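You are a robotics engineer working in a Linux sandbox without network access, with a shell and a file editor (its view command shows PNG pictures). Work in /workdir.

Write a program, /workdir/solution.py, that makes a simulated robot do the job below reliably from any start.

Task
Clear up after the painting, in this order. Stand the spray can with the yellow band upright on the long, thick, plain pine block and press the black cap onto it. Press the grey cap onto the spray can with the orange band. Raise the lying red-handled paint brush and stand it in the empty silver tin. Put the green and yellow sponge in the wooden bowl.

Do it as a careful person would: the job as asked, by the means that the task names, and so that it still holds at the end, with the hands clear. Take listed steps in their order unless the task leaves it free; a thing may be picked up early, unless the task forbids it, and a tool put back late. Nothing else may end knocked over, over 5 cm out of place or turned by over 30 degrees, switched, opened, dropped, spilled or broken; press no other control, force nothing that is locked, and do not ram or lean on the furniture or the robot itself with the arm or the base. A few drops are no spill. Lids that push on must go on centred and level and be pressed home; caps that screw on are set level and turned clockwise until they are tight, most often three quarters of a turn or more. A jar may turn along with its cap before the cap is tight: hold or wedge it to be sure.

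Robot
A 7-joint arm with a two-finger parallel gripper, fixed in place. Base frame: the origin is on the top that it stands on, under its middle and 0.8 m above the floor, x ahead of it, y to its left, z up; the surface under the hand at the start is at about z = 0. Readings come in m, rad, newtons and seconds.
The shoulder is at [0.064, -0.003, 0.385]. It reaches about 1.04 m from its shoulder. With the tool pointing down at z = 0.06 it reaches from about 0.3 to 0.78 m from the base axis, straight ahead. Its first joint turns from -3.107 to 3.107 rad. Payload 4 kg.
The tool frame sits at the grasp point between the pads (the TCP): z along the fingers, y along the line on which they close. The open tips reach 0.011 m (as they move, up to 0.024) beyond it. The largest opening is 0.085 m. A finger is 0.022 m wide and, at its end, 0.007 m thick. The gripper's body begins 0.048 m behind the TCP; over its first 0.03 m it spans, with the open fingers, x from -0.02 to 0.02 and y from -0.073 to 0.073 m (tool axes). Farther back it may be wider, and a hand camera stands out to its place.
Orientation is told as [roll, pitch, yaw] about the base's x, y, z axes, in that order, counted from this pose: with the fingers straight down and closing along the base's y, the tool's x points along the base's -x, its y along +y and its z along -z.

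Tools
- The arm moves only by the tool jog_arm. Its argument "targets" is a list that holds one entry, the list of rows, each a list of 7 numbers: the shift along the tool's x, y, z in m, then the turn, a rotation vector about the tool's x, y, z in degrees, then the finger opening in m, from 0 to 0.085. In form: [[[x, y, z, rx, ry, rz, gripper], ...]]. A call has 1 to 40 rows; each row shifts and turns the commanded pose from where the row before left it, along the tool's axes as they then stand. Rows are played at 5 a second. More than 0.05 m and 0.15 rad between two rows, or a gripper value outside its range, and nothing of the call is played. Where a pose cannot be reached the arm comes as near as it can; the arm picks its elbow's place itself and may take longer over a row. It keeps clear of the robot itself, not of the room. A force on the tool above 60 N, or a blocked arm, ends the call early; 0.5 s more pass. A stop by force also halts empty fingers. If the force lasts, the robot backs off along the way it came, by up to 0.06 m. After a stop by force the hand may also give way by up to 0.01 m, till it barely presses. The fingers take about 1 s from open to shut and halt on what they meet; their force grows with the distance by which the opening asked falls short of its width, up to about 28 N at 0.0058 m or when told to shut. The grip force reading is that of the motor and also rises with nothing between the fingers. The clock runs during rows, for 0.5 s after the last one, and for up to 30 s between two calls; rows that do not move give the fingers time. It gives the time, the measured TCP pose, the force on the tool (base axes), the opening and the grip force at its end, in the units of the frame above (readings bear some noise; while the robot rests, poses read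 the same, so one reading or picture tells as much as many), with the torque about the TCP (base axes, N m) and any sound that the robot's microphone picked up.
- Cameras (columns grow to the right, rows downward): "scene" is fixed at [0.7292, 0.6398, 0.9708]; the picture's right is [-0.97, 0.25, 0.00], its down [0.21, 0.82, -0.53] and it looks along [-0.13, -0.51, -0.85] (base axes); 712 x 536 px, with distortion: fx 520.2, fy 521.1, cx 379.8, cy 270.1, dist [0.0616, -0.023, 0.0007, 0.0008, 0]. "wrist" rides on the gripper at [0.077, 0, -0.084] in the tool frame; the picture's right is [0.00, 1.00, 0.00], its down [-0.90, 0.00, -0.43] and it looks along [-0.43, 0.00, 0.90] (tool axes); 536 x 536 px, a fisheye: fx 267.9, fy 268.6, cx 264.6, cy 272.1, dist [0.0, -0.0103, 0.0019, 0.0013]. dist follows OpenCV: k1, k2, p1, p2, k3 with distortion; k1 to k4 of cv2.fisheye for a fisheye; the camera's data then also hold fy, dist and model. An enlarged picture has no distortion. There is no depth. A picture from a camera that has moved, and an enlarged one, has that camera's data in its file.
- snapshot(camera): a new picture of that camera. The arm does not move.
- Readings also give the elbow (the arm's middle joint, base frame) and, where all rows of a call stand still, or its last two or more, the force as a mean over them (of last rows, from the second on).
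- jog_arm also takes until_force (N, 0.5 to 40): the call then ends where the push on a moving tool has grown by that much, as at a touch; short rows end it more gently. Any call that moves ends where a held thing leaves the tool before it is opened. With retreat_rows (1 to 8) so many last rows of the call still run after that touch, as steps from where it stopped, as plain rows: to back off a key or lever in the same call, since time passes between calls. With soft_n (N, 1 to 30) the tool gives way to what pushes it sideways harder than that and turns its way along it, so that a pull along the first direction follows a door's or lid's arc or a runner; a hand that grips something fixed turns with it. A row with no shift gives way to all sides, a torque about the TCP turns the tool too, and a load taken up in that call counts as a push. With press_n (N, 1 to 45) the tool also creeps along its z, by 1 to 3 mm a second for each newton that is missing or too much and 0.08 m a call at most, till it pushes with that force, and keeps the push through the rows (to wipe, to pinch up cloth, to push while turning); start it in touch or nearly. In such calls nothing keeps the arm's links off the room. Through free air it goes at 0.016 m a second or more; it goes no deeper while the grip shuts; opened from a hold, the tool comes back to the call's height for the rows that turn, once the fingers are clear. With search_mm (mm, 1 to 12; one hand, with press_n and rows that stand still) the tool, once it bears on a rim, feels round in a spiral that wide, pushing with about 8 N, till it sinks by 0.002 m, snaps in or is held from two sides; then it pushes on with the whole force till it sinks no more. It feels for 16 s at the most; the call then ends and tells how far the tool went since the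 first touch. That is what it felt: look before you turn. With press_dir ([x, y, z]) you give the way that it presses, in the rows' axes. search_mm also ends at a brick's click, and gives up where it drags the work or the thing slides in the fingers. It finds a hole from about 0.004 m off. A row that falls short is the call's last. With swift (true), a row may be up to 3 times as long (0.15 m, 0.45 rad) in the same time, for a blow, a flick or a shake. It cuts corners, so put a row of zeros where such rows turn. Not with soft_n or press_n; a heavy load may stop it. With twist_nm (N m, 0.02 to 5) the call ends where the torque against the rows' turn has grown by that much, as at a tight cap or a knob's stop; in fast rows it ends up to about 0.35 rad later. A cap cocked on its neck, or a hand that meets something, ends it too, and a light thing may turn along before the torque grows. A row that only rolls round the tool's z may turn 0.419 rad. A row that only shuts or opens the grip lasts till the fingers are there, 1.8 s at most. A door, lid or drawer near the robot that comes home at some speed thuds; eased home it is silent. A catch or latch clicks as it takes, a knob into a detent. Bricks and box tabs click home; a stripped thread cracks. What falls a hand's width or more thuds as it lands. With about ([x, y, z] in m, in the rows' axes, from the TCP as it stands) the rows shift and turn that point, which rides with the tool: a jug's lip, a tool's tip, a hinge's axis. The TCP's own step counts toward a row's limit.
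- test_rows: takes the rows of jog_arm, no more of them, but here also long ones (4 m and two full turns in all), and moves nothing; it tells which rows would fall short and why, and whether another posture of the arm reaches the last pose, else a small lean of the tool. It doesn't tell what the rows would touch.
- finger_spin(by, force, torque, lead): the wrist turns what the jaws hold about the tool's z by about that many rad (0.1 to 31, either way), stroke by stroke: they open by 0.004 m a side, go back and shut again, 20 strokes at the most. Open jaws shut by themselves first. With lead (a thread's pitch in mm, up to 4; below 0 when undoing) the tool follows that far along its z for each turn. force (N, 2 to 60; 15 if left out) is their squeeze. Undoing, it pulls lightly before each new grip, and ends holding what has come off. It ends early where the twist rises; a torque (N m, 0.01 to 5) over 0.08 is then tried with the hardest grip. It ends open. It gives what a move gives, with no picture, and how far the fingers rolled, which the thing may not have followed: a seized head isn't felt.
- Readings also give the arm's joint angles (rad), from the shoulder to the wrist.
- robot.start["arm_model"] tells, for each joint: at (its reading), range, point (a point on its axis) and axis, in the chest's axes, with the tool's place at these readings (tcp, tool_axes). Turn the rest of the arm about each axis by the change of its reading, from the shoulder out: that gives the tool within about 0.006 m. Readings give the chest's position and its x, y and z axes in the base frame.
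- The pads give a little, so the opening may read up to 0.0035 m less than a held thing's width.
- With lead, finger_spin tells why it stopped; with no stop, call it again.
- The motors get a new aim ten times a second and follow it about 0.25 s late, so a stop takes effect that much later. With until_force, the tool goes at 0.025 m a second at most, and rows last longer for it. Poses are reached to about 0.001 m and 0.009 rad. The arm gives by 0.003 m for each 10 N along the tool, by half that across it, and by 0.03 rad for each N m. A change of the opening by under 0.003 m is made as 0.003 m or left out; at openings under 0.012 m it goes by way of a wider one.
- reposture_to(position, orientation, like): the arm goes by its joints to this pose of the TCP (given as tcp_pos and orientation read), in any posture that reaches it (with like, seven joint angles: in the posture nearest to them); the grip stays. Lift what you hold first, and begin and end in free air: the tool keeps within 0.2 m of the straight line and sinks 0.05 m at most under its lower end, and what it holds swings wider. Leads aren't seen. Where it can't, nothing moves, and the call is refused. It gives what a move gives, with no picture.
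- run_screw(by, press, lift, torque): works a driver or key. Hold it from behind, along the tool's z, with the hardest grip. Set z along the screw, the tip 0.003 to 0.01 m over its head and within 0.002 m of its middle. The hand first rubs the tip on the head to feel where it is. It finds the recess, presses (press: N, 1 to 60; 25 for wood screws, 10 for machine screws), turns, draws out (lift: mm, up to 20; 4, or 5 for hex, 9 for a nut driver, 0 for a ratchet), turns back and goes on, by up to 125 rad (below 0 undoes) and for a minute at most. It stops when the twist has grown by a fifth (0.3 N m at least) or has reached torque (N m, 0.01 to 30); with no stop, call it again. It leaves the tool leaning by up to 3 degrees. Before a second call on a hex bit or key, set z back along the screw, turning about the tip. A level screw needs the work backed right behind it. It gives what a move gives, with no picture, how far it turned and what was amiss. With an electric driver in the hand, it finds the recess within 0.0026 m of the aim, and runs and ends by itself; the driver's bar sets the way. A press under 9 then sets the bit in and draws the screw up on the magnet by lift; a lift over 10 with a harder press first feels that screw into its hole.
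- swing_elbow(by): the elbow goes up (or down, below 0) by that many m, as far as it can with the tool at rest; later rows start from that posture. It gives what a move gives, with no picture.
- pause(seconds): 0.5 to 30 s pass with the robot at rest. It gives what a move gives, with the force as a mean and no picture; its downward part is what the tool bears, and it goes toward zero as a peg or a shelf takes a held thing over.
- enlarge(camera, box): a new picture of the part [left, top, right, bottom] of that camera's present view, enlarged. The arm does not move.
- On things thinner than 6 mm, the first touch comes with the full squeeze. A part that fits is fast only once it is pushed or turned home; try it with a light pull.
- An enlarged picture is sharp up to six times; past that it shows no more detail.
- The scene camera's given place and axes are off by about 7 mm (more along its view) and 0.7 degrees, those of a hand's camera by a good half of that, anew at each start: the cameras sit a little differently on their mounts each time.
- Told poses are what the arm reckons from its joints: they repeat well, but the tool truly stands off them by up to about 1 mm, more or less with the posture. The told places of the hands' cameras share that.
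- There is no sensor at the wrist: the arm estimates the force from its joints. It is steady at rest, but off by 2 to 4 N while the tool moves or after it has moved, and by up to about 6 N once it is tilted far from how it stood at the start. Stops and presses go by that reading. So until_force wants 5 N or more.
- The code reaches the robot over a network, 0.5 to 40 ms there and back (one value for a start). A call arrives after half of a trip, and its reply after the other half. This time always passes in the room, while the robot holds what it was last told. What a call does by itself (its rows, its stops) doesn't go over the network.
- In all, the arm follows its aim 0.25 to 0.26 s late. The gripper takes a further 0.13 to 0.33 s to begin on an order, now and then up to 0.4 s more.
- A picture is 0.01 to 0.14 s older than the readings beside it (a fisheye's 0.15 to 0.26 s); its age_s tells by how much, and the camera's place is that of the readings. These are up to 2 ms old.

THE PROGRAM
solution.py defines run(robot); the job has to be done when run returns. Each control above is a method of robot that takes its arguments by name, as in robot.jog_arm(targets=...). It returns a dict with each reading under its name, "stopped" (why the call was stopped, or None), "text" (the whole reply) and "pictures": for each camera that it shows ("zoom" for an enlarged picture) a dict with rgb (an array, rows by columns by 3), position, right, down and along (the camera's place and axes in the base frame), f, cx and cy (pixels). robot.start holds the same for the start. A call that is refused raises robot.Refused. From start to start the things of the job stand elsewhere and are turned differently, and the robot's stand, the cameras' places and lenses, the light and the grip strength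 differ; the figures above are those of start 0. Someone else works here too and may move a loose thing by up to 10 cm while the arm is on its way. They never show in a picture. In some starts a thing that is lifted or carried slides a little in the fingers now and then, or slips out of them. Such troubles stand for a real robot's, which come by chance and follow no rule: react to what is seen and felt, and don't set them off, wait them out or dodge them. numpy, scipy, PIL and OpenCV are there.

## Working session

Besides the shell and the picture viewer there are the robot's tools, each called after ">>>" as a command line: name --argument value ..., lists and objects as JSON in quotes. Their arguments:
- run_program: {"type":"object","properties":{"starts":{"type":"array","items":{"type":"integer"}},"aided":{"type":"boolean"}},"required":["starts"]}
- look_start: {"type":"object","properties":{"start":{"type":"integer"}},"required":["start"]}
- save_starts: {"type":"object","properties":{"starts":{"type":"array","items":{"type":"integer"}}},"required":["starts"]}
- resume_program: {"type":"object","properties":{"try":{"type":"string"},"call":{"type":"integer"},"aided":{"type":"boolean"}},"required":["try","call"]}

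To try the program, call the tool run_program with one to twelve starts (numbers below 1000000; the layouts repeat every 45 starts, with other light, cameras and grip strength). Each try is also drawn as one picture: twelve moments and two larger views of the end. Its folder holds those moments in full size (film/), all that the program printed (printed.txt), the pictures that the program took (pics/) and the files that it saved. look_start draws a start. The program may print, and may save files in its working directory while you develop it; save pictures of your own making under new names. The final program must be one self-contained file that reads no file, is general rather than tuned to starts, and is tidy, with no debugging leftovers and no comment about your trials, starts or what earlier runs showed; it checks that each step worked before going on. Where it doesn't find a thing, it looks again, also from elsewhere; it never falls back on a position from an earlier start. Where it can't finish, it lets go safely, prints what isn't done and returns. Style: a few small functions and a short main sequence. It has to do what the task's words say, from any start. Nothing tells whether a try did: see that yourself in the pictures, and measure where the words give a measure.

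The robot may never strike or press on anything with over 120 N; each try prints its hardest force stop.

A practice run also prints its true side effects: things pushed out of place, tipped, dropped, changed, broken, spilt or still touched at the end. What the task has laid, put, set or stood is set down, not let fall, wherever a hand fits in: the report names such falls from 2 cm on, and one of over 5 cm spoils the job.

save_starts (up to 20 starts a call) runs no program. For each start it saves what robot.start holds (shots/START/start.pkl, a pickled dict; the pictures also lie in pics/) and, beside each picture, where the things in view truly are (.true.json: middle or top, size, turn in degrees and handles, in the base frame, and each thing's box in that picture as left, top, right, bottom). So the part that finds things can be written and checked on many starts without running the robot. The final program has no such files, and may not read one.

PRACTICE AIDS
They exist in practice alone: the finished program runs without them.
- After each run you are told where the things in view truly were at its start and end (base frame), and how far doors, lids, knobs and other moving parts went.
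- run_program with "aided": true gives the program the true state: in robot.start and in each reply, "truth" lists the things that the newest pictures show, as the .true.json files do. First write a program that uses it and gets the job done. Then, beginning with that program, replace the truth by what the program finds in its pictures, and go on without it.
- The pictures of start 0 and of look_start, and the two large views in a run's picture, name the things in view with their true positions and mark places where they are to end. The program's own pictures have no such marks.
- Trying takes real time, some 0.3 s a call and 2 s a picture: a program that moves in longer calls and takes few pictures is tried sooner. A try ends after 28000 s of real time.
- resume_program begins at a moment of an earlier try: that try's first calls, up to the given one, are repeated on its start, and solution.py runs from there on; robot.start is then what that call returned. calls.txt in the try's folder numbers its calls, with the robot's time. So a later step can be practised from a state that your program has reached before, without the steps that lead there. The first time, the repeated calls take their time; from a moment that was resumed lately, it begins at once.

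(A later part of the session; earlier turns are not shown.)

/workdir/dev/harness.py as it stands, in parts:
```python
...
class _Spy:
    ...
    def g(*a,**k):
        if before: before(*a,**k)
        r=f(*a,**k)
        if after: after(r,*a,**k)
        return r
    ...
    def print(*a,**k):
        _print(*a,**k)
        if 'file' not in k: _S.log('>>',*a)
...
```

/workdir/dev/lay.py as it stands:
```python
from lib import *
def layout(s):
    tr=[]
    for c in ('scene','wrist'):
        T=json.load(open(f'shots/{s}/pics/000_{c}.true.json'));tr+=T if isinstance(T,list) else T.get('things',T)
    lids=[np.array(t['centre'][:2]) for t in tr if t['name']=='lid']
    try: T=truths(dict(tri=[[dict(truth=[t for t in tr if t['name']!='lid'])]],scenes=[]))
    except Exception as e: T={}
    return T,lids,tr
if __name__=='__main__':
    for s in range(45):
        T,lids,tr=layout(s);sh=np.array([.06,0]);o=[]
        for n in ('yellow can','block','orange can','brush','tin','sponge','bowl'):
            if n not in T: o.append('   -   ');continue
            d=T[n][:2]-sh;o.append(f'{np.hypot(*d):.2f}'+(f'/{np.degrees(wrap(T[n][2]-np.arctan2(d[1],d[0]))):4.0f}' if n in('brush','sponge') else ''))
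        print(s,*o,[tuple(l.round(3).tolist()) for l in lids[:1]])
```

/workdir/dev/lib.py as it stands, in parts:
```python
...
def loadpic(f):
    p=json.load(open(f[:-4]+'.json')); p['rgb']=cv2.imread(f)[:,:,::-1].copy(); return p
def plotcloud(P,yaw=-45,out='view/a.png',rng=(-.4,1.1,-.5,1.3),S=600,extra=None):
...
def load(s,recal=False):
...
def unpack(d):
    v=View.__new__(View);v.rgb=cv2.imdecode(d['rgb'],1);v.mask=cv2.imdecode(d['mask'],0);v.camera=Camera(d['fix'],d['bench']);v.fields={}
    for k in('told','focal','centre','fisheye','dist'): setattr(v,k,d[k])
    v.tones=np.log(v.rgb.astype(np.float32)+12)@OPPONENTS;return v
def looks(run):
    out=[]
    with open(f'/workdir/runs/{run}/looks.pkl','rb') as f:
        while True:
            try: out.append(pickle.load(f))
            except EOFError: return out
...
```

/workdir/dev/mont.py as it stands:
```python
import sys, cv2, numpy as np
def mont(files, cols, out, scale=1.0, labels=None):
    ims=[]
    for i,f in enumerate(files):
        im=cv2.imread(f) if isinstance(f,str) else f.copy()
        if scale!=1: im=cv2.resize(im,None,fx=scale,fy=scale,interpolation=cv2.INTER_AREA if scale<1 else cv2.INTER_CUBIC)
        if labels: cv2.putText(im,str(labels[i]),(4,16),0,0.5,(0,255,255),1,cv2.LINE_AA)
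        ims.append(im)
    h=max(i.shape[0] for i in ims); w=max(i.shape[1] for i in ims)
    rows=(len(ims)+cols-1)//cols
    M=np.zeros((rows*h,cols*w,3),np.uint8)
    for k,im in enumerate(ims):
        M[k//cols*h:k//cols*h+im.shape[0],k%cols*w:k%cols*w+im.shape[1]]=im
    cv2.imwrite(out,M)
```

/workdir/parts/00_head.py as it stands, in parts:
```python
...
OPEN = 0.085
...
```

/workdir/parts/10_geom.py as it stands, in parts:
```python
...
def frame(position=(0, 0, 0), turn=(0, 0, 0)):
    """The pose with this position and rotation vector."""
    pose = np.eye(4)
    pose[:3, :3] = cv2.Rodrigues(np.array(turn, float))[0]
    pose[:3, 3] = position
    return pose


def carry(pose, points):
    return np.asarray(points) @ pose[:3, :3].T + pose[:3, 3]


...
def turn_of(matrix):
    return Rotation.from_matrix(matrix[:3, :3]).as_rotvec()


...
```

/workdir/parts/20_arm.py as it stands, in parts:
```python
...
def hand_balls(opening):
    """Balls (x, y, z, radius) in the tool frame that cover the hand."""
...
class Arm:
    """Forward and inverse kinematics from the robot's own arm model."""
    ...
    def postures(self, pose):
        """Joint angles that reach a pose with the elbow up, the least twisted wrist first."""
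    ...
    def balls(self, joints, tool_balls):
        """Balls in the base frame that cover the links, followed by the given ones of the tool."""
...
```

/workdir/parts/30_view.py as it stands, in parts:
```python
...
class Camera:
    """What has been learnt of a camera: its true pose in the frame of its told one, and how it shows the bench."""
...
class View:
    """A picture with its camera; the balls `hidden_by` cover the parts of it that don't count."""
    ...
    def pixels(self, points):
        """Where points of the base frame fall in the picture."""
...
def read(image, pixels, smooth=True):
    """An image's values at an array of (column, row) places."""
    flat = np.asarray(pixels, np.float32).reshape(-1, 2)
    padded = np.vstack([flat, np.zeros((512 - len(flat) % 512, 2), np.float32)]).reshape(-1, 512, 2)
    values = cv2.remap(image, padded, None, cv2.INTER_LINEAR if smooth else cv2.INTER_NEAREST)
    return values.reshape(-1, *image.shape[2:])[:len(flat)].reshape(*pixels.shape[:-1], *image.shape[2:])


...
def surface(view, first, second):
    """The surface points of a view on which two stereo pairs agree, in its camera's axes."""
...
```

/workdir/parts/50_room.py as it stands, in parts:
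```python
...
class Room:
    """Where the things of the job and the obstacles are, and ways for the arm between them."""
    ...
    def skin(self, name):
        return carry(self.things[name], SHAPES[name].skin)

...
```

View /workdir/runs/019_start47/film.png

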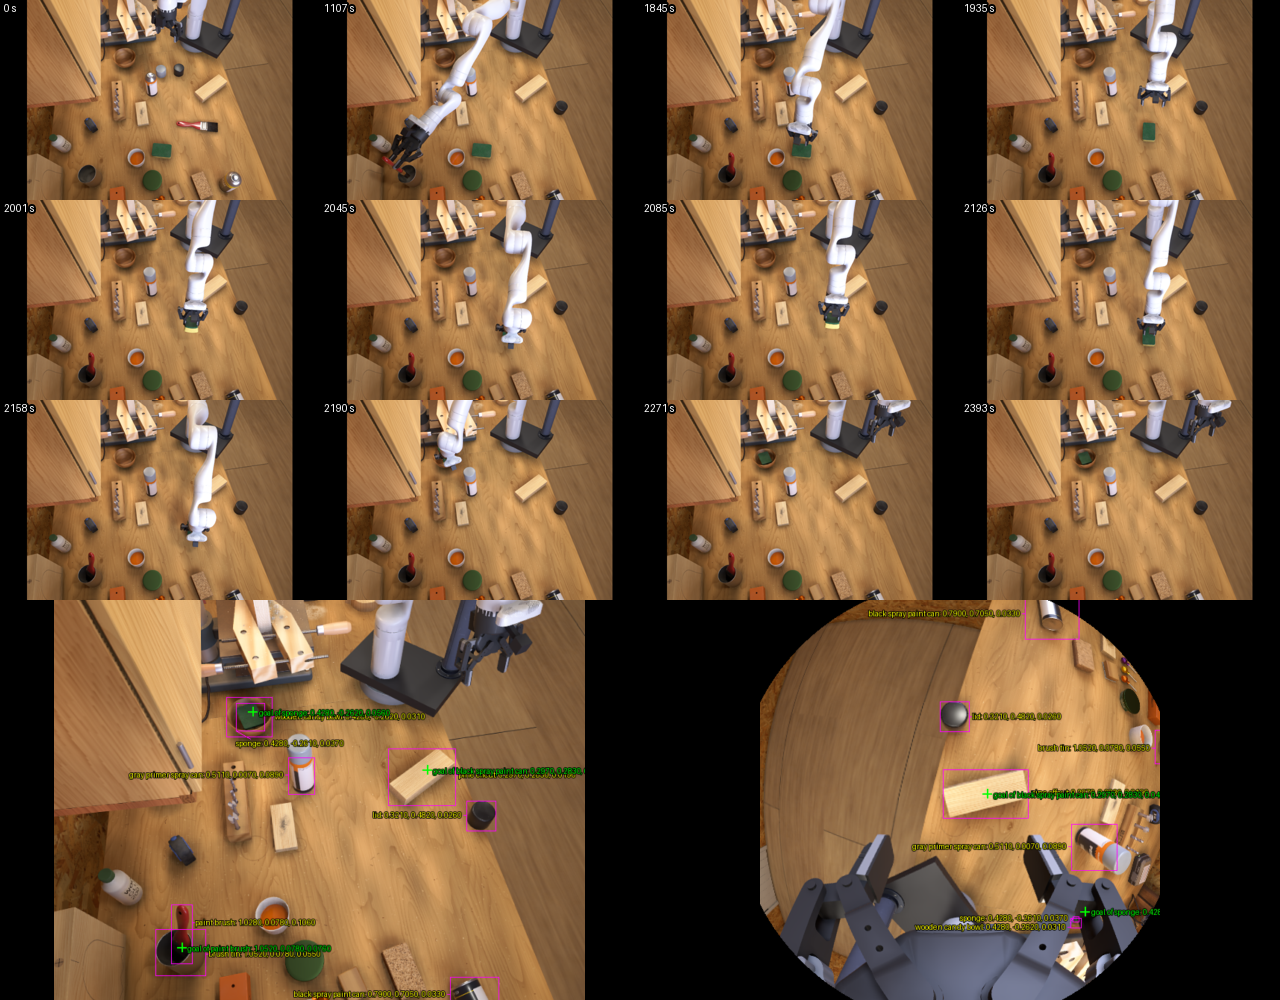

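```bash
cd /workdir; for r in 018_start0 019_start101 019_start87 019_start61 019_start47 019_start55 019_start77; do echo == $r; grep -n "left the tool\|slipped" runs/$r/log.txt | grep -v ">>" | cut -c1-230; grep "  load" runs/$r/log.txt | awk '{print}' | grep -v "slid \[ *-\?[0-3]\. \+-\?[0-3]\.\] -\?0\.0" | cut -c1-150 | head -12; done
```

```text
== 018_start0
14:[131 171s p43] reposture_to STOP the held thing left the tool; the commanded pose is now the measured one HEARD thud [ 0.3 -0.6 -2.4] [0.4918 0.4014 0.2502] 0.0425
[191 248s p63]   load yellow can 0.41/0.41/0.36 shown 0.9/0.8 err [-0.3  0.5 -4.9] slid [-9.  1.] -0.04 0.0653 27.8
[195 251s p65]   load yellow can 0.40/0.38/0.36 shown 0.9/0.8 err [-0.4  1.  -4.1] slid [-9.  1.] -0.04 0.0653 27.8
[199 254s p67]   load yellow can 0.40/0.38/0.37 shown 0.9/0.8 err [-0.4 -0.1 -4.1] slid [-9.  1.] -0.04 0.0653 27.5
[203 258s p69]   load yellow can 0.39/0.39/0.35 shown 0.9/0.8 err [ 0.5  0.4 -4.8] slid [-9.  1.] -0.04 0.0653 27.7
[443 571s p143]   load sponge 0.47/0.39/0.48 shown 0.7/0.5 err [ 3.2 -0.9 -1.9] slid [0. 9.] -0.04 0.046 5.2
[450 581s p145]   load sponge 0.31/0.32/0.22 shown 0.7/0.3 err [-1.8 -1.7 -1.8] slid [0. 9.] -0.04 0.046 5.1
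[454 585s p147]   load sponge 0.32/0.34/0.19 shown 0.7/0.2 err [-1.7 -2.  -2.2] slid [0. 9.] -0.04 0.046 5.6
[458 589s p149]   load sponge 0.30/0.32/0.19 shown 0.7/0.2 err [-2.1 -1.5 -2. ] slid [0. 9.] -0.04 0.046 5.0
== 019_start101
[198 258s p63]   load black cap 0.64/0.57/0.59 shown 0.8/0.6 err [-0.9  0.6 -0.5] slid [-1.  0.] -0.11 0.0659 29.9
[203 263s p65]   load black cap 0.51/0.54/0.39 shown 0.8/0.6 err [-0.8 -0.6 -0.6] slid [-1.  0.] -0.11 0.0659 29.5
[207 267s p67]   load black cap 0.51/0.55/0.38 shown 0.8/0.6 err [-0.7 -0.3 -1.3] slid [-1.  0.] -0.11 0.0659 29.7
[211 270s p69]   load black cap 0.53/0.54/0.42 shown 0.8/0.6 err [-0.6 -0.5 -0.7] slid [-1.  0.] -0.11 0.0659 29.3
[263 328s p81]   load grey cap 0.53/0.50/0.47 shown 0.8/0.5 err [-0.1  0.5 -0.3] slid [1. 1.] -0.11 0.0659 29.1
[268 332s p83]   load grey cap 0.53/0.51/0.43 shown 0.8/0.6 err [-0.6  0.3 -0.8] slid [1. 1.] -0.11 0.0659 30.0
[272 336s p85]   load grey cap 0.49/0.48/0.40 shown 0.8/0.5 err [-0.3 -0.  -0.9] slid [1. 1.] -0.11 0.0659 28.8
[276 340s p87]   load grey cap 0.45/0.47/0.33 shown 0.8/0.5 err [-0.   0.1 -0.9] slid [1. 1.] -0.11 0.0659 29.5
[409 516s p129]   load sponge 0.59/0.58/0.49 shown 0.8/0.7 err [-0.7  0.4 -2.7] slid [-3.  9.] 0.04 0.0456 5.1
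== 019_start87
[432 551s p139]   load sponge 0.47/0.46/0.39 shown 0.7/0.7 err [-0.8  1.6 -2.4] slid [1. 9.] -0.07 0.0464 5.9
[441 565s p141]   load sponge 0.47/0.48/0.39 shown 0.7/0.7 err [-0.5 -0.9 -2.1] slid [1. 9.] -0.07 0.0464 5.8
[445 569s p143]   load sponge 0.44/0.44/0.39 shown 0.7/0.7 err [-0.6 -0.6 -2.7] slid [1. 9.] -0.07 0.0464 5.3
[449 572s p145]   load sponge 0.40/0.38/0.37 shown 0.7/0.7 err [-0.6 -0.6 -2.3] slid [1. 9.] -0.07 0.0464 5.4
== 019_start61
62:[308 378s p94] jog_arm STOP stopped in row 3: the held thing left the tool; the commanded pose is now the measured one HEARD None [-1.   0.3 -1.4] [0.5979 0.3014 0.1259] 0.0
[432 546s p136]   load sponge 0.47/0.35/0.54 shown 0.7/0.6 err [ 0.1  1.7 -2.3] slid [1. 8.] -0.03 0.0468 5.2
[441 560s p138]   load sponge 0.33/0.34/0.07 shown 0.7/0.0 err [-1.2 -2.1 -1.8] slid [1. 8.] -0.03 0.0468 5.8
[445 564s p140]   load sponge 0.37/0.38/0.08 shown 0.8/0.0 err [-10.4 -18.3 -14.1] slid [-7. 28.] -0.2 0.0468 5.6
[452 571s p142]   load sponge 0.35/0.35/0.07 shown 0.8/0.0 err [-10.6 -19.2 -11.7] slid [-7. 28.] -0.2 0.0468 5.1
[456 575s p144]   load sponge 0.35/0.35/0.07 shown 0.8/0.0 err [-10.5 -18.5 -12. ] slid [-7. 28.] -0.2 0.0468 5.0
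[460 578s p146]   load sponge 0.36/0.36/0.07 shown 0.8/0.0 err [-11.  -18.3 -12.8] slid [-7. 28.] -0.2 0.0468 5.2
== 019_start47
9:[122 160s p38] jog_arm STOP stopped in row 4: the held thing left the tool; the commanded pose is now the measured one HEARD thud [-2.   1.1 -0.1] [0.7181 0.5977 0.2777] 0.0382
[454 572s p146]   load black cap 0.60/0.53/0.55 shown 0.7/0.4 err [-0.5 -1.6 -0.6] slid [-1. -5.] -0.03 0.0647 25.1
[459 575s p148]   load black cap 0.61/0.53/0.56 shown 0.7/0.4 err [-1.1 -2.  -0.1] slid [-1. -5.] -0.03 0.0647 25.5
[463 579s p150]   load black cap 0.57/0.47/0.55 shown 0.7/0.4 err [-0.6 -0.9  0.7] slid [ -1. -10.] -0.05 0.0647 25.4
[467 581s p152]   load black cap 0.58/0.49/0.54 shown 0.7/0.4 err [-0.8 -0.6 -0.1] slid [ -1. -10.] -0.05 0.0647 26.0
[471 584s p154]   load black cap 0.58/0.51/0.52 shown 0.7/0.4 err [-0.1 -0.9  0.4] slid [ -1. -10.] -0.05 0.0647 25.0
[1488 1897s p468]   load sponge 0.48/0.45/0.42 shown 0.8/0.5 err [ 2.8 -3.8 -7.6] slid [-0. 16.] -0.16 0.0468 5.7
[1495 1907s p470]   load sponge 0.41/0.44/0.12 shown 0.8/0.1 err [-2.7 -2.3 -8.2] slid [-0. 16.] -0.16 0.0468 5.1
[1499 1910s p472]   load sponge 0.44/0.45/0.17 shown 0.8/0.1 err [-2.5 -1.8 -8.8] slid [-0. 16.] -0.16 0.0468 4.9
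[1503 1914s p474]   load sponge 0.43/0.43/0.19 shown 0.8/0.1 err [-2.8 -1.6 -8.8] slid [-0. 16.] -0.16 0.0468 5.1
[1545 1969s p488]   load sponge 0.44/0.44/0.07 shown 0.8/0.0 err [-5.1 -3.4 -8.6] slid [-7. 19.] -0.17 0.0472 5.7
[1550 1974s p490]   load sponge 0.43/0.44/0.15 shown 0.8/0.1 err [-3.6 -2.5 -9.3] slid [-7. 19.] -0.17 0.0472 5.3
[1554 1977s p492]   load sponge 0.49/0.49/0.13 shown 0.7/0.1 err [-11.9  -7.8   0.8] slid [-12.  14.] -0.67 0.0472 5.4
== 019_start55
[340 434s p100]   load sponge 0.46/0.39/0.47 shown 0.7/0.6 err [ 3.1  1.  -3.3] slid [-0. 10.] -0.06 0.0466 5.8
[348 446s p102]   load sponge 0.39/0.39/0.33 shown 0.7/0.4 err [-1.4 -3.8 -2.2] slid [-0. 10.] -0.06 0.0466 5.3
[352 449s p104]   load sponge 0.36/0.35/0.29 shown 0.7/0.4 err [-1.9 -3.5 -2.5] slid [-0. 10.] -0.06 0.0466 5.2
[356 453s p106]   load sponge 0.34/0.33/0.28 shown 0.7/0.3 err [-1.3 -4.  -3. ] slid [-0. 10.] -0.06 0.0466 5.8
== 019_start77
45:[256 321s p76] reposture_to STOP the held thing left the tool; the commanded pose is now the measured one HEARD thud [0.2 2.2 4.5] [0.526  0.1603 0.2409] 0.0464
170:[529 628s p166] jog_arm STOP stopped in row 2: the held thing left the tool; the commanded pose is now the measured one HEARD thud [-1.8  1.   0.7] [0.5671 0.0805 0.144 ] 0.0312
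179:[555 658s p174] jog_arm STOP stopped in row 5: the held thing left the tool; the commanded pose is now the measured one HEARD None [-1.3  1.4  0.4] [0.7213 0.3562 0.1066] 0.0
205:[651 776s p204] reposture_to STOP the held thing left the tool; the commanded pose is now the measured one HEARD thud [-0.6  2.1  2.3] [0.7589 0.4012 0.2044] 0.0
[186 247s p58]   load black cap 0.67/0.63/0.57 shown 0.8/0.4 err [-1.2  0.  -0.9] slid [0. 1.] -0.11 0.066 23.1
[191 252s p60]   load black cap 0.59/0.57/0.49 shown 0.8/0.5 err [-1.4 -1.  -1.1] slid [0. 1.] -0.11 0.066 23.9
[195 255s p62]   load black cap 0.59/0.56/0.51 shown 0.8/0.5 err [-1.4 -0.9 -0.6] slid [0. 1.] -0.11 0.066 24.0
[199 259s p64]   load black cap 0.61/0.61/0.48 shown 0.9/0.5 err [-0.7 -1.1 -0.4] slid [0. 1.] -0.11 0.066 23.8
[392 480s p120]   load grey cap 0.41/0.36/0.41 shown 0.9/0.8 err [-2.8 -0.6  1.1] slid [-1. -2.] 0.13 0.0648 21.3
[398 486s p122]   load grey cap 0.38/0.33/0.38 shown 0.9/0.7 err [-2.  -0.5  2. ] slid [-1. -2.] 0.13 0.0648 20.9
[402 490s p124]   load grey cap 0.38/0.34/0.35 shown 0.9/0.7 err [-2.2 -0.7  2.1] slid [-1. -2.] 0.13 0.0648 21.2
[406 493s p126]   load grey cap 0.36/0.35/0.27 shown 0.9/0.6 err [-2.7 -1.   1.8] slid [-1. -2.] 0.13 0.0648 21.2
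[416 505s p128]   load grey cap 0.39/0.34/0.37 shown 0.9/0.7 err [-2.  -0.3  1.4] slid [-1. -2.] 0.13 0.0648 21.7
[420 509s p130]   load grey cap 0.38/0.35/0.33 shown 0.9/0.7 err [-2.3 -1.2  2.1] slid [-1. -2.] 0.13 0.0648 21.3
[424 512s p132]   load grey cap 0.36/0.35/0.27 shown 0.9/0.6 err [-2.4 -0.9  1.3] slid [-1. -2.] 0.13 0.0648 21.0
[434 524s p134]   load grey cap 0.37/0.33/0.37 shown 0.9/0.7 err [-3.5 -1.8 -0.2] slid [-5. -3.] 0.13 0.0648 21.5
```

View /workdir/runs/019_start77/film.png

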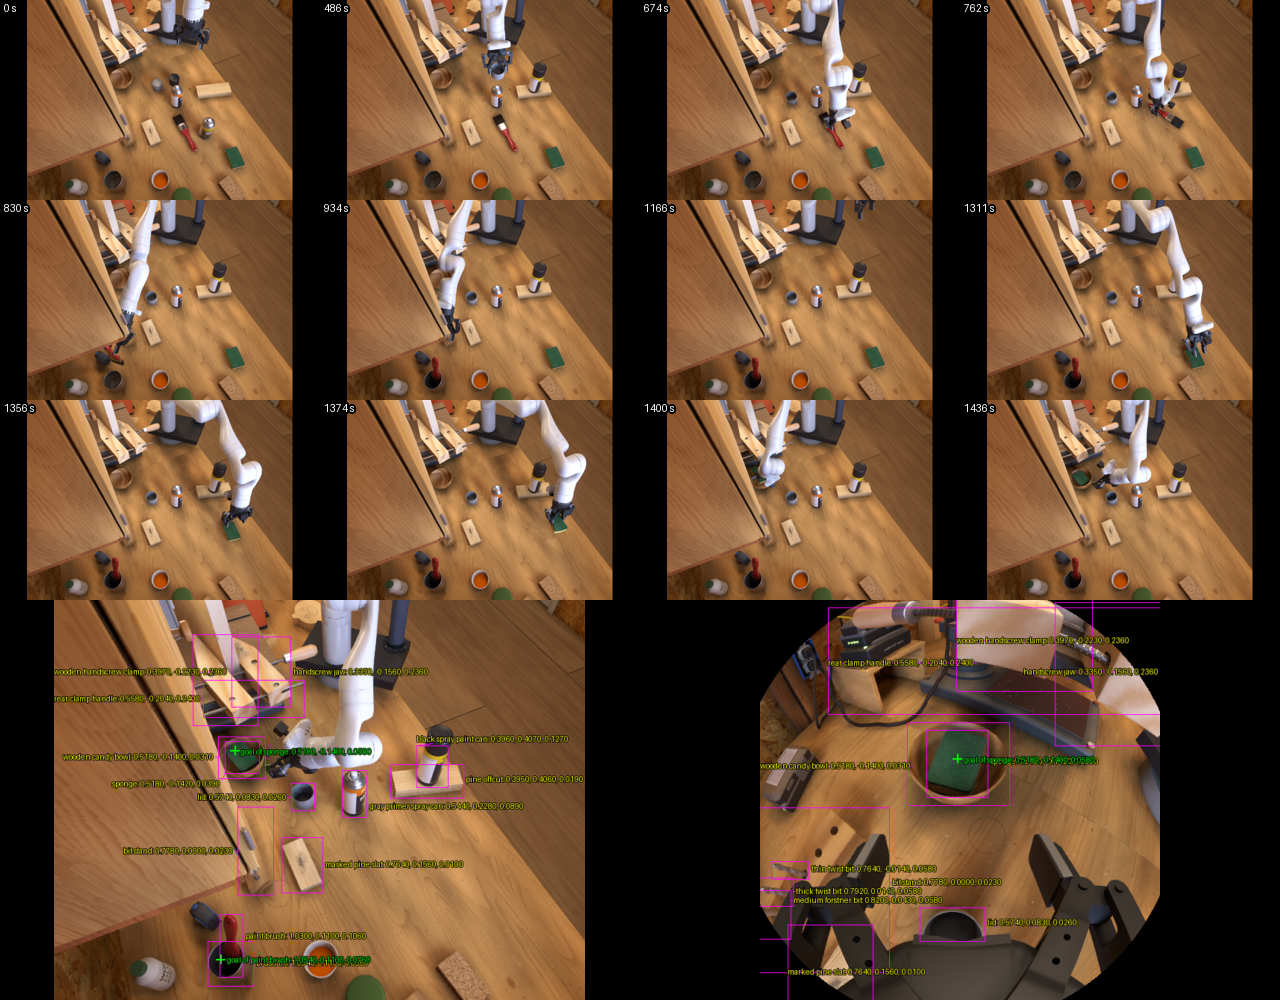

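```bash
cd /workdir; sed -n '160,240p' runs/019_start77/log.txt | grep -v "   thing" | cut -c1-200; sed -n '120,135p' runs/019_start47/calls.txt | cut -c1-200; sed -n '254,258p' runs/019_start77/calls.txt | cut -c1-250
```

```text
[514 609s p162]   load grey cap 0.38/0.37/0.32 shown 0.9/0.6 err [-3.  -0.6  1. ] slid [-7. -4.] 0.17 0.0648 20.9
[518 613s p164]   load grey cap 0.38/0.38/0.28 shown 0.9/0.5 err [-2.6 -0.4  0.7] slid [-7. -4.] 0.17 0.0648 21.1
[519 617s p164] jog_arm STOP stopped in row 15: the force on the tool changed by as much as was asked; the commanded pose now lies on the row's line, as far along as the tool got HEARD None [-1.6  1.9
[519 617s p164] >> grey cap: it didn't come down to its place
[519 617s p164] RECOVER [0.55  0.232 0.215]
[523 622s p164] >> not done: grey cap to orange can
[524 624s p164] PUT grey cap None 0.43 [ 0.16  0.94  0.    1.92 -0.01  0.    0.01] [0.   0.   0.14]
[528 626s p166]   load grey cap 0.37/0.36/0.32 shown 0.9/0.5 err [-2.2 -0.2  1. ] slid [-7. -4.] 0.17 0.0648 21.6
[529 628s p166] jog_arm STOP stopped in row 2: the held thing left the tool; the commanded pose is now the measured one HEARD thud [-1.8  1.   0.7] [0.5671 0.0805 0.144 ] 0.0312
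[529 628s p166] >> brush: stopped in row 2: the held thing left the tool; the commanded pose is now the measured one
[529 628s p166] RECOVER [0.567 0.08  0.144]
[530 630s p166] let go [0.5672 0.0806 0.1437] [-2.3  0.1  1.6] 0.0 [0.5597 0.0794 0.1078]
[532 633s p166] TAKE brush grip [7] 0.4 [ 0.47  1.37  0.    0.67 -0.08  0.92  0.36] [0.   0.   0.12]
[555 658s p174] jog_arm STOP stopped in row 5: the held thing left the tool; the commanded pose is now the measured one HEARD None [-1.3  1.4  0.4] [0.7213 0.3562 0.1066] 0.0
[555 658s p174] >> brush: stopped in row 5: the held thing left the tool; the commanded pose is now the measured one
[555 658s p174] RECOVER [0.721 0.356 0.107]
[556 659s p174] let go [0.7213 0.3562 0.1066] [-1.3  1.8  0.6] 0.0 [0.6981 0.3329 0.0796]
[559 663s p174] find_again brush
[564 667s p176] found brush 0.70/0.68/0.64 shown 1.0/0.9 err [-0.5  1.3 -0.5] [0. 0. 1.]
[564 667s p176] TAKE brush grip [7] 0.4 [ 0.52  1.34  0.    0.74 -0.07  0.87  0.31] [0.   0.   0.12]
[590 693s p186]   load brush 0.52/0.45/0.49 shown 0.5/0.5 err [ 0.5  2.4 -1.1] slid [3. 2.] -0.0 0.024 24.0
[595 705s p186] PUT brush None 1.37 [ 0.7   1.29  0.    0.86  0.12  1.17 -2.63] [0.02 0.06 0.11]
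[599 707s p188]   load brush 0.49/0.34/0.52 shown 0.5/0.8 err [-2.1 -2.1 -0.1] slid [3. 2.] -0.0 0.024 23.8
[603 711s p190]   load brush 0.50/0.35/0.53 shown 0.5/0.8 err [-2.1 -2.3 -0.7] slid [3. 2.] -0.0 0.024 24.3
[607 714s p192]   load brush 0.52/0.40/0.52 shown 0.5/0.8 err [-1.6 -2.4 -1. ] slid [3. 2.] -0.0 0.024 23.7
[608 722s p192] jog_arm STOP stopped in row 32: the force on the tool changed by as much as was asked; the commanded pose now lies on the row's line, as far along as the tool got HEARD None [-1.2  0.7
[608 722s p192] let go [0.552  0.3727 0.0278] [-1.2  0.7  1.5] 0.024 [ 5.604e-01  4.010e-01 -5.000e-04]
[612 729s p192] find_again brush
[619 738s p194] found brush 0.68/0.68/0.60 shown 1.0/1.0 err [-2.2 -1.4 -0.5] [0. 0. 1.]
[619 738s p194] TAKE brush grip [2] 0.37 [ 0.58  1.09  0.    1.41 -0.26  0.51  0.91] [0.   0.   0.12]
[649 771s p204]   load brush 0.54/0.53/0.47 shown 0.9/0.8 err [-1.6 -1.6  0.8] slid [-0.  0.] 0.0 0.0244 23.7
[651 776s p204] reposture_to STOP the held thing left the tool; the commanded pose is now the measured one HEARD thud [-0.6  2.1  2.3] [0.7589 0.4012 0.2044] 0.0
[651 776s p204] >> brush: the held thing left the tool; the commanded pose is now the measured one
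[651 776s p204] RECOVER [0.759 0.401 0.204]
[652 777s p204] let go [0.7586 0.4011 0.2043] [-0.9  3.9  1.9] 0.0 [0.8026 0.4027 0.1904]
[653 779s p204] find_again brush
[659 786s p206] found brush 0.71/0.71/0.63 shown 1.0/1.0 err [-2.6 -0.5 -0.5] [0. 0. 1.]
[659 786s p206] TAKE brush grip [4] 0.38 [ 0.5   1.37  0.    0.73  0.07  0.65 -0.15] [0.   0.   0.12]
[685 811s p216]   load brush 0.66/0.63/0.60 shown 0.9/0.7 err [-3.  -0.  -0.4] slid [ 0. -0.] 0.0 0.0236 23.9
[689 821s p216] PUT brush tin 0.84 [ 0.16  1.49  0.    0.57 -1.05 -0.17 -2.16] [-0.14 -0.    0.15]
[693 823s p218]   load brush 0.34/0.39/0.25 shown 0.9/0.9 err [2.  1.5 0.7] slid [-2.  3.] -0.05 0.0232 24.0
[697 825s p220]   load brush 0.36/0.42/0.25 shown 0.9/0.9 err [1.6 2.  1.3] slid [-2.  3.] -0.05 0.0232 23.6
[701 830s p222]   load brush 0.39/0.41/0.31 shown 0.9/0.9 err [1.6 1.5 1.6] slid [-2.  3.] -0.05 0.0232 23.3
[705 835s p224]   load brush 0.35/0.37/0.26 shown 0.9/0.9 err [1.8 2.7 1.3] slid [-2.  3.] -0.05 0.0232 24.1
[709 839s p226]   load brush 0.34/0.35/0.29 shown 0.9/0.8 err [-1.3  2.1  1.9] slid [-2. -0.] -0.03 0.0232 23.5
[710 848s p226] let go [1.0339 0.1126 0.1502] [-2.3  6.7  7.5] 0.0224 [1.0627 0.1126 0.1129]
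[715 860s p226] find_again brush
[741 902s p232] skipped station [ 0.74 -0.01  0.3 ]
[760 923s p238] >> brush: the brush is nowhere to be seen
[760 923s p238] RECOVER [0.202 0.352 0.4  ]
[761 927s p238] find_again brush
[784 962s p244] skipped station [ 0.74 -0.01  0.3 ]
[803 983s p250] >> brush: the brush is nowhere to be seen
[803 983s p250] RECOVER [0.202 0.353 0.4  ]
[804 987s p250] find_again brush
[827 1023s p256] skipped station [ 0.74 -0.01  0.3 ]
[846 1046s p262] >> brush: the brush is nowhere to be seen
[846 1046s p262] RECOVER [0.202 0.353 0.4  ]
120 157.3 s jog_arm
121 159.2 s jog_arm
122 160.4 s jog_arm
123 161.4 s pause
124 163.7 s jog_arm
125 164.5 s jog_arm
126 165.4 s jog_arm
127 167.3 s reposture_to
128 168.3 s pause
129 168.3 s snapshot
130 168.3 s snapshot
131 171.9 s reposture_to
132 174.6 s reposture_to
133 177.2 s reposture_to
134 178.2 s pause
135 178.2 s snapshot
254 318.7 s snapshot
255 318.7 s snapshot
256 320.6 s reposture_to
257 321.7 s pause
258 324.0 s jog_arm
```

```bash
cd /workdir; cat dev/plan0.py; cat > dev/r55.py <<'E'
exec(open('/workdir/dev/lib.py').read())
def room_of(run):
    D=pickle.load(open(f'/workdir/runs/{run}/room.pkl','rb'));arm=Arm(D['start']);room=Room.__new__(Room)
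    room.arm,room.things,room.unsure,room.blocked,room.middle=arm,D['things'],set(),[],D['middle'];room.clutter=cKDTree(D['clutter']);room.bench=cKDTree(D['bench']);return room,D
room,D=room_of('019_start55')
P=room.clutter.data;c=room.things['yellow can'][:3,3]
near=P[np.linalg.norm(P[:,:2]-c[:2],axis=1)<0.15];print(c,len(near));print(near[np.argsort(np.linalg.norm(near[:,:2]-c[:2],axis=1))[:25]])
plotcloud(np.vstack([P,room.bench.data]+[room.skin(n) for n in room.things]))
E
python dev/r55.py; sed -n '1,12p' runs/019_start55/calls.txt
```

```text
from lay import *
from multiprocessing import Pool
cv2.setNumThreads(1)
JOBS=[('yellow can','block'),('black cap','yellow can'),('grey cap','orange can'),('brush','tin'),('sponge','bowl')]
def room_of(s,real):
    arm=Arm(start(s));R=Room(arm,start(s)['pictures']['scene'])
    if real: P,T=cloud(s)
    else: T=layout(s)[0];R.bench=cKDTree(grid_of(1,.02))
    for n,p in T.items(): R.things[n]=frame((p[0],p[1],0),(0,0,p[2] if SHAPES[n].symmetry else 0))
    if real: R.map(np.vstack([p[(r<0.68)|((r<0.9)&(p[:,2]>0.07))] for p,r in P]))
    return R
def one(a):
    s,real=a;R=room_of(s,real);out=[]
    for n,h in JOBS:
        if h not in R.things or n not in R.things: continue
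        t=time.time();o=''
        for k in range(3):
            ch=grip_chooser(R,n,h);B=ch(R.things[n],3.5);hh=h
            if not B and n=='sponge':
                d=plan_draw(R,n,ch,3.5)
                if d: R.things[n]=shifted(R.things[n],d[1]);o+=f'draw{np.linalg.norm(d[1]):.2f} ';continue
            if not B: B=grip_chooser(R,n,None)(R.things[n],3.5);hh=None;o+='stage '
            if not B: o+='NONE';break
            g,a=B;gi=[i for i,x in enumerate(grips_for(n)) if np.allclose(x.pose,g.pose)][0];held=np.linalg.inv(g.pose)
            b=way_to_put(R,n,held,g.leaving,hh,goals_for(R,n,hh))
            o+=f'g{gi:<2} {a.cost:.1f}+{b.cost:.1f} '
            if real:
                r=R.route(a.top,b.top,R.gauge(g.width,n,held));o+=f'r{len(r) if r else "X"} '
            R.things[n]=b.pose@held
            if hh: break
        out.append(o+f'{time.time()-t:2.0f}s')
    return s,out
if __name__=='__main__':
    real=sys.argv[1]=='real';S=[int(x) for x in sys.argv[2:]] or (list(surveys()) if real else range(45))
    for s,out in Pool(2).imap(one,[(s,real) for s in S]): print(f'{s:2}',' | '.join(out),flush=True)
[0.556 0.642 0.   ] 41
[[0.517 0.61  0.095]
 [0.518 0.609 0.1  ]
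 [0.518 0.609 0.08 ]
 [0.52  0.606 0.11 ]
 [0.52  0.606 0.044]
 [0.515 0.609 0.037]
 [0.515 0.609 0.055]
 [0.515 0.609 0.074]
 [0.515 0.609 0.092]
 [0.518 0.601 0.119]
 [0.514 0.604 0.041]
 [0.514 0.604 0.101]
 [0.515 0.602 0.086]
 [0.515 0.602 0.064]
 [0.515 0.602 0.107]
 [0.515 0.602 0.043]
 [0.516 0.6   0.097]
 [0.516 0.6   0.073]
 [0.516 0.6   0.121]
 [0.516 0.599 0.113]
 [0.517 0.594 0.121]
 [0.514 0.592 0.074]
 [0.514 0.592 0.099]
 [0.514 0.592 0.124]
 [0.514 0.592 0.049]]
1 2.7 s reposture_to
2 5.3 s reposture_to
3 7.8 s reposture_to
4 10.5 s reposture_to
5 13.1 s reposture_to
6 14.1 s pause
7 14.2 s snapshot
8 15.3 s jog_arm
9 16.3 s pause
10 16.3 s snapshot
11 17.5 s jog_arm
12 18.5 s pause
```

View /workdir/view/a.png

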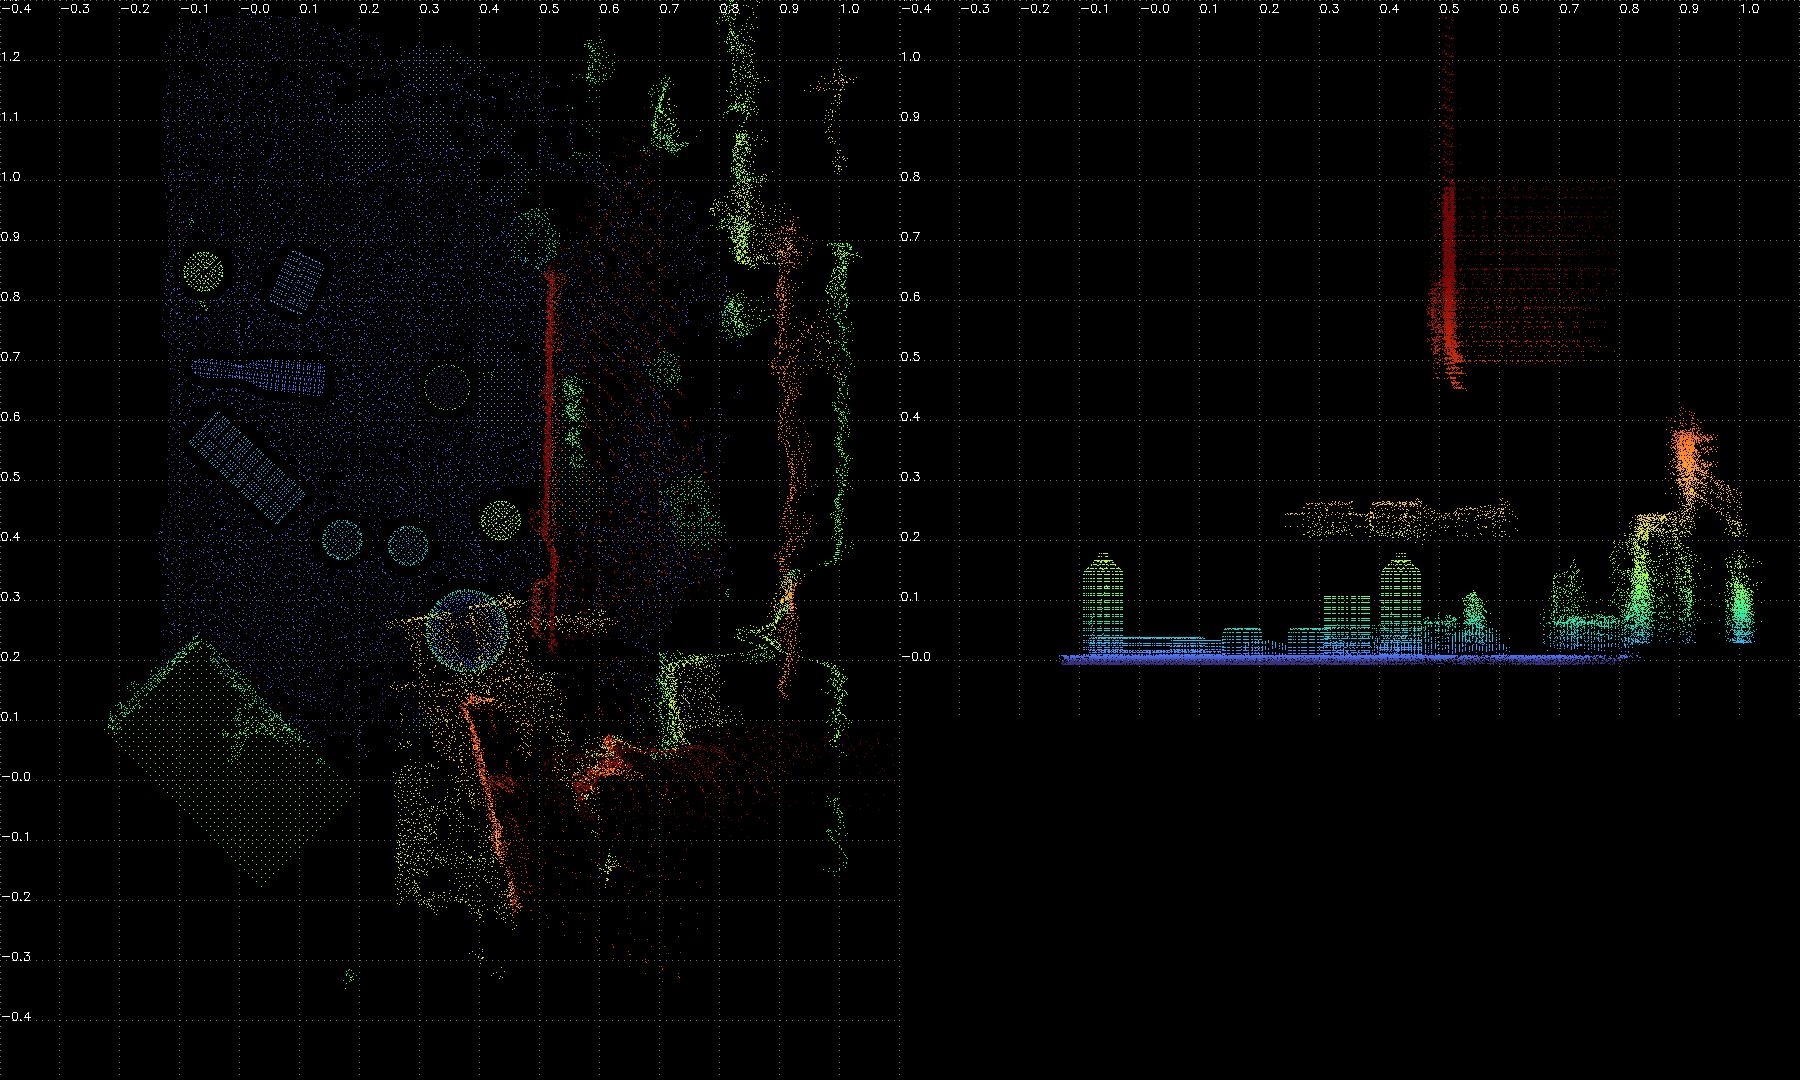

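```bash
cd /workdir; ls runs/019_start55/pics | head -8; cat >> dev/lib.py <<'E'
def room_of(run):
    D=pickle.load(open(f'/workdir/runs/{run}/room.pkl','rb'));arm=Arm(D['start']);room=Room.__new__(Room)
    room.arm,room.things,room.unsure,room.blocked,room.middle=arm,D['things'],set(),[],D['middle'];room.clutter=cKDTree(D['clutter']);room.bench=cKDTree(D['bench']);return room,D
def picviews(run,idx,opening=OPEN):
    """views from the pics folder (wrist pose gives the posture)"""
    room,D=room_of(run);cams={k:Camera(*v) for k,v in D['cams'].items()};arm=room.arm
    F={int(os.path.basename(f).split('_')[0]):f for f in glob.glob(f'/workdir/runs/{run}/pics/*.png')};out=[];balls=np.zeros((0,4))
    for i in idx:
        p=loadpic(F[i]);cam='wrist' if 'wrist' in F[i] else 'scene'
        if cam=='wrist':
            told=frame(p['position'],turn_of(np.c_[p['right'],p['down'],p['along']]))
            tool=told@np.linalg.inv(frame((0.077,0,-0.084),turn_of(np.c_[[0,1,0],[-0.9026,0,-0.4305],[-0.4305,0,0.9026]])))
            q=arm.postures(tool);hb=hand_balls(opening);balls=arm.balls(q[0],hb) if q else np.c_[carry(tool,hb[:,:3]),hb[:,3]]
        out.append(View(p,cams[cam],balls))
    return out
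E
cat > dev/r55.py <<'E'
exec(open('/workdir/dev/lib.py').read())
run='019_start55';room,D=room_of(run);c=room.things['yellow can'][:3,3];ims=[]
V=picviews(run,range(1,28))
for k in range(9):
    t=V[3*k:3*k+3];cl=surface(*t);P=carry(t[0].pose,cl);r=np.linalg.norm(cl,axis=1)
    d=np.linalg.norm(P[:,:2]-c[:2],axis=1);g=(d<0.09)&(d>0.05)&(P[:,2]>0.03)&(r<0.9)
    print(k,g.sum())
    if g.sum():
        im=t[0].rgb[:,:,::-1].copy();px=t[0].pixels(P[g]);m=px.mean(0).astype(int)
        for u in px: im[int(u[1]),int(u[0])]=(255,255,0)
        ims.append(cv2.resize(im[max(m[1]-50,0):m[1]+50,max(m[0]-50,0):m[0]+50],(400,400),interpolation=cv2.INTER_NEAREST))
mont(ims,4,'view/a.png')
E
python dev/r55.py
```

```text
000_scene.json
000_scene.png
000_wrist.json
000_wrist.png
009_wrist.json
009_wrist.png
013_wrist.json
013_wrist.pngTraceback (most recent call last):
  File "/workdir/dev/r55.py", line 3, in <module>
    V=picviews(run,range(1,28))
  File "<string>", line 91, in picviews
KeyError: 1
```

View /workdir/view/a.png

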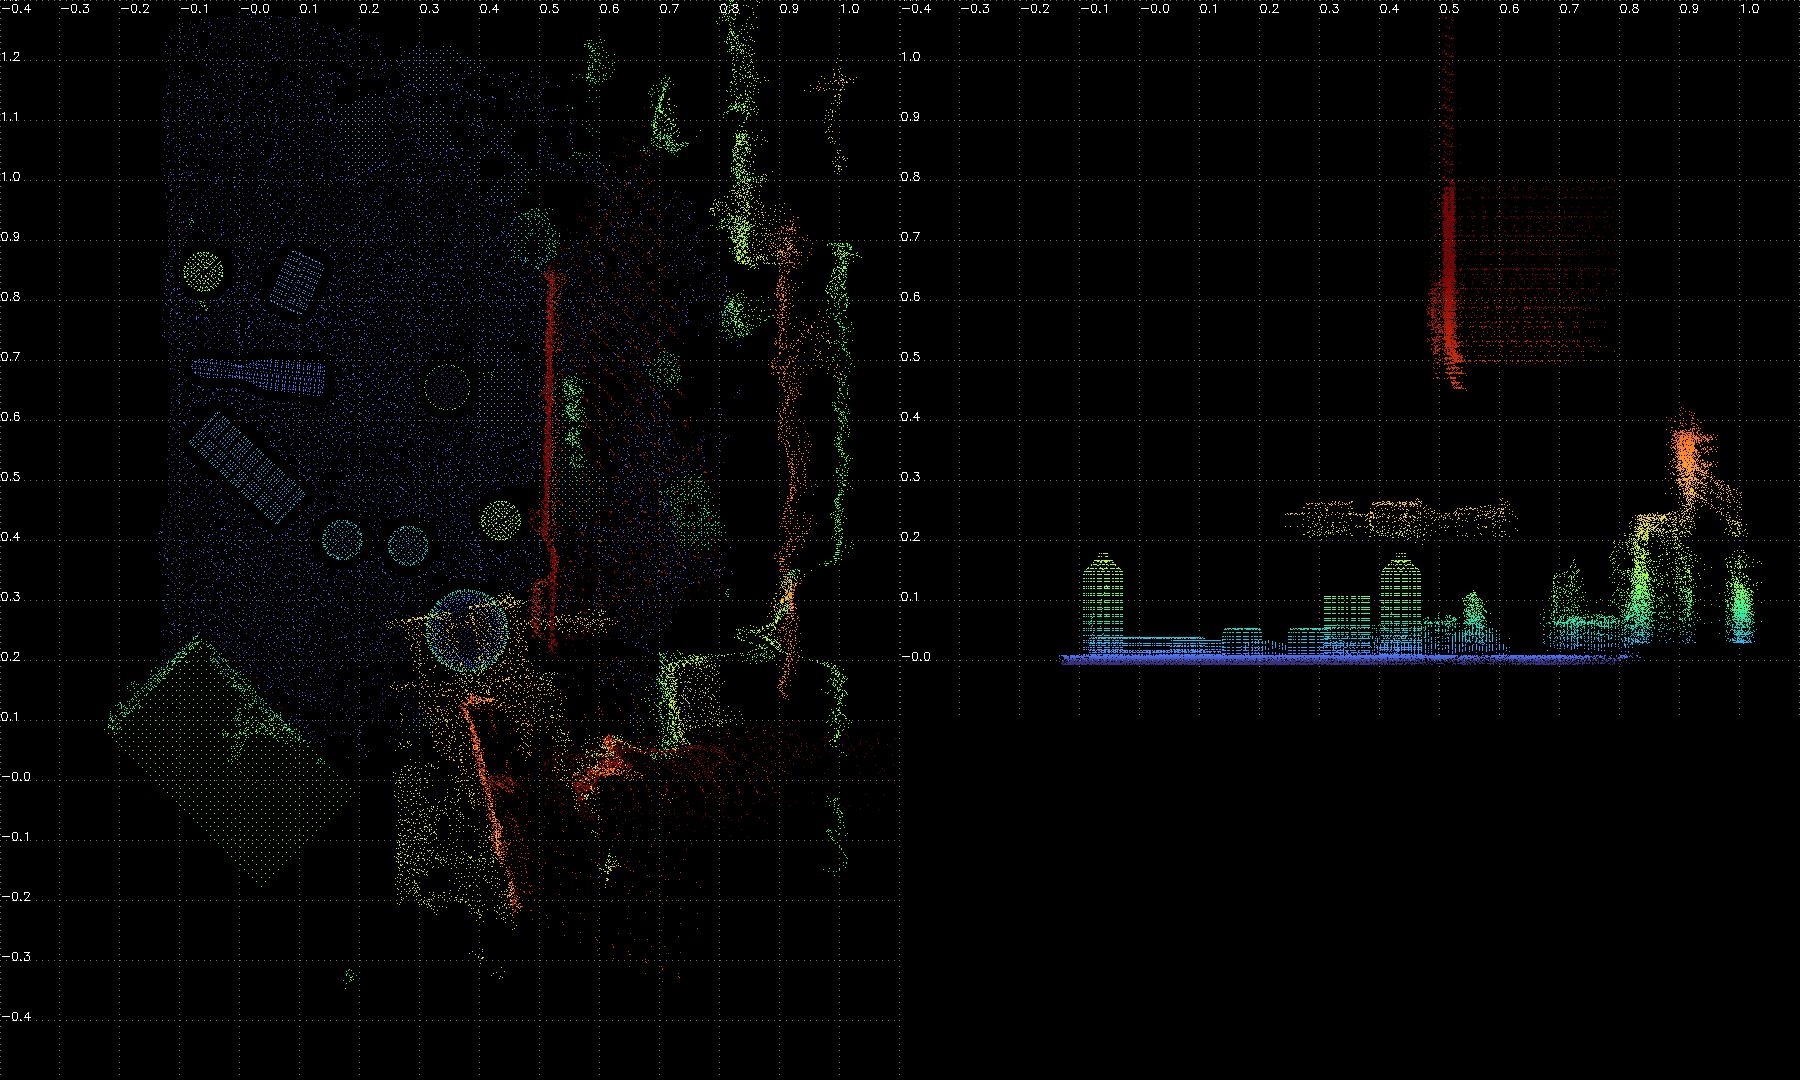

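```bash
cd /workdir; ls runs/019_start55/pics | grep png | tr '\n' ' '; cat > dev/r55.py <<'E'
exec(open('/workdir/dev/lib.py').read())
run='019_start55';room,D=room_of(run);c=room.things['yellow can'][:3,3];ims=[]
V=[unpack(v) for v in looks(run)[0]['views']]
P=room.clutter.data;near=P[(np.linalg.norm(P[:,:2]-c[:2],axis=1)<0.15)&(P[:,2]>0.085)]
for v in V:
    px=v.pixels(near);m=px.mean(0).astype(int)
    if not (0<m[0]<536 and 0<m[1]<536): continue
    im=v.rgb[:,:,::-1].copy()
    for u in px: 
        if 0<u[0]<535 and 0<u[1]<535: im[int(u[1]),int(u[0])]=(255,255,0)
    ims.append(cv2.resize(im[max(m[1]-50,0):m[1]+50,max(m[0]-50,0):m[0]+50],(250,250),interpolation=cv2.INTER_NEAREST));print(np.linalg.norm(v.eye-c))
mont(ims,5,'view/a.png')
E
python dev/r55.py
```

```text
000_scene.png 000_wrist.png 009_wrist.png 013_wrist.png 016_wrist.png 023_wrist.png 026_wrist.png 030_wrist.png 036_wrist.png 039_wrist.png 043_wrist.png 046_wrist.png 050_wrist.png 053_wrist.png 058_wrist.png 062_wrist.png 065_wrist.png 069_wrist.png 072_wrist.png 076_wrist.png 079_wrist.png 083_wrist.png 086_wrist.png 091_wrist.png 094_wrist.png 098_wrist.png 101_wrist.png 105_wrist.png 108_wrist.png 110_scene.png 133_wrist.png 134_scene.png 137_wrist.png 138_scene.png 141_wrist.png 142_scene.png 145_wrist.png 146_scene.png 154_wrist.png 155_scene.png 164_wrist.png 165_scene.png 168_wrist.png 169_scene.png 172_wrist.png 173_scene.png 193_wrist.png 194_scene.png 201_wrist.png 202_scene.png 205_wrist.png 206_scene.png 209_wrist.png 210_scene.png 213_wrist.png 214_scene.png 221_wrist.png 222_scene.png 227_wrist.png 228_scene.png 231_wrist.png 232_scene.png 235_wrist.png 236_scene.png 256_wrist.png 257_scene.png 265_wrist.png 266_scene.png 269_wrist.png 270_scene.png 273_wrist.png 274_scene.png 277_wrist.png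 278_scene.png 285_wrist.png 286_scene.png 294_wrist.png 295_scene.png 298_wrist.png 299_scene.png 302_wrist.png 303_scene.png 306_wrist.png 307_scene.png 310_wrist.png 311_scene.png 323_wrist.png 324_scene.png 329_wrist.png 330_scene.png 336_wrist.png 337_scene.png 347_wrist.png 348_scene.png 351_wrist.png 352_scene.png 355_wrist.png 356_scene.png 359_wrist.png 360_scene.png 367_wrist.png 368_scene.png 375_wrist.png 376_scene.png 379_wrist.png 380_scene.png 383_wrist.png 384_scene.png 398_wrist.png 399_scene.png 0.7241801530567423
0.7521904442238276
0.8992172110472355
0.575349241231706
0.44046192576843546
0.49040484220424474
0.6346431041263126
0.6492701390571423
0.9148091466166032
```

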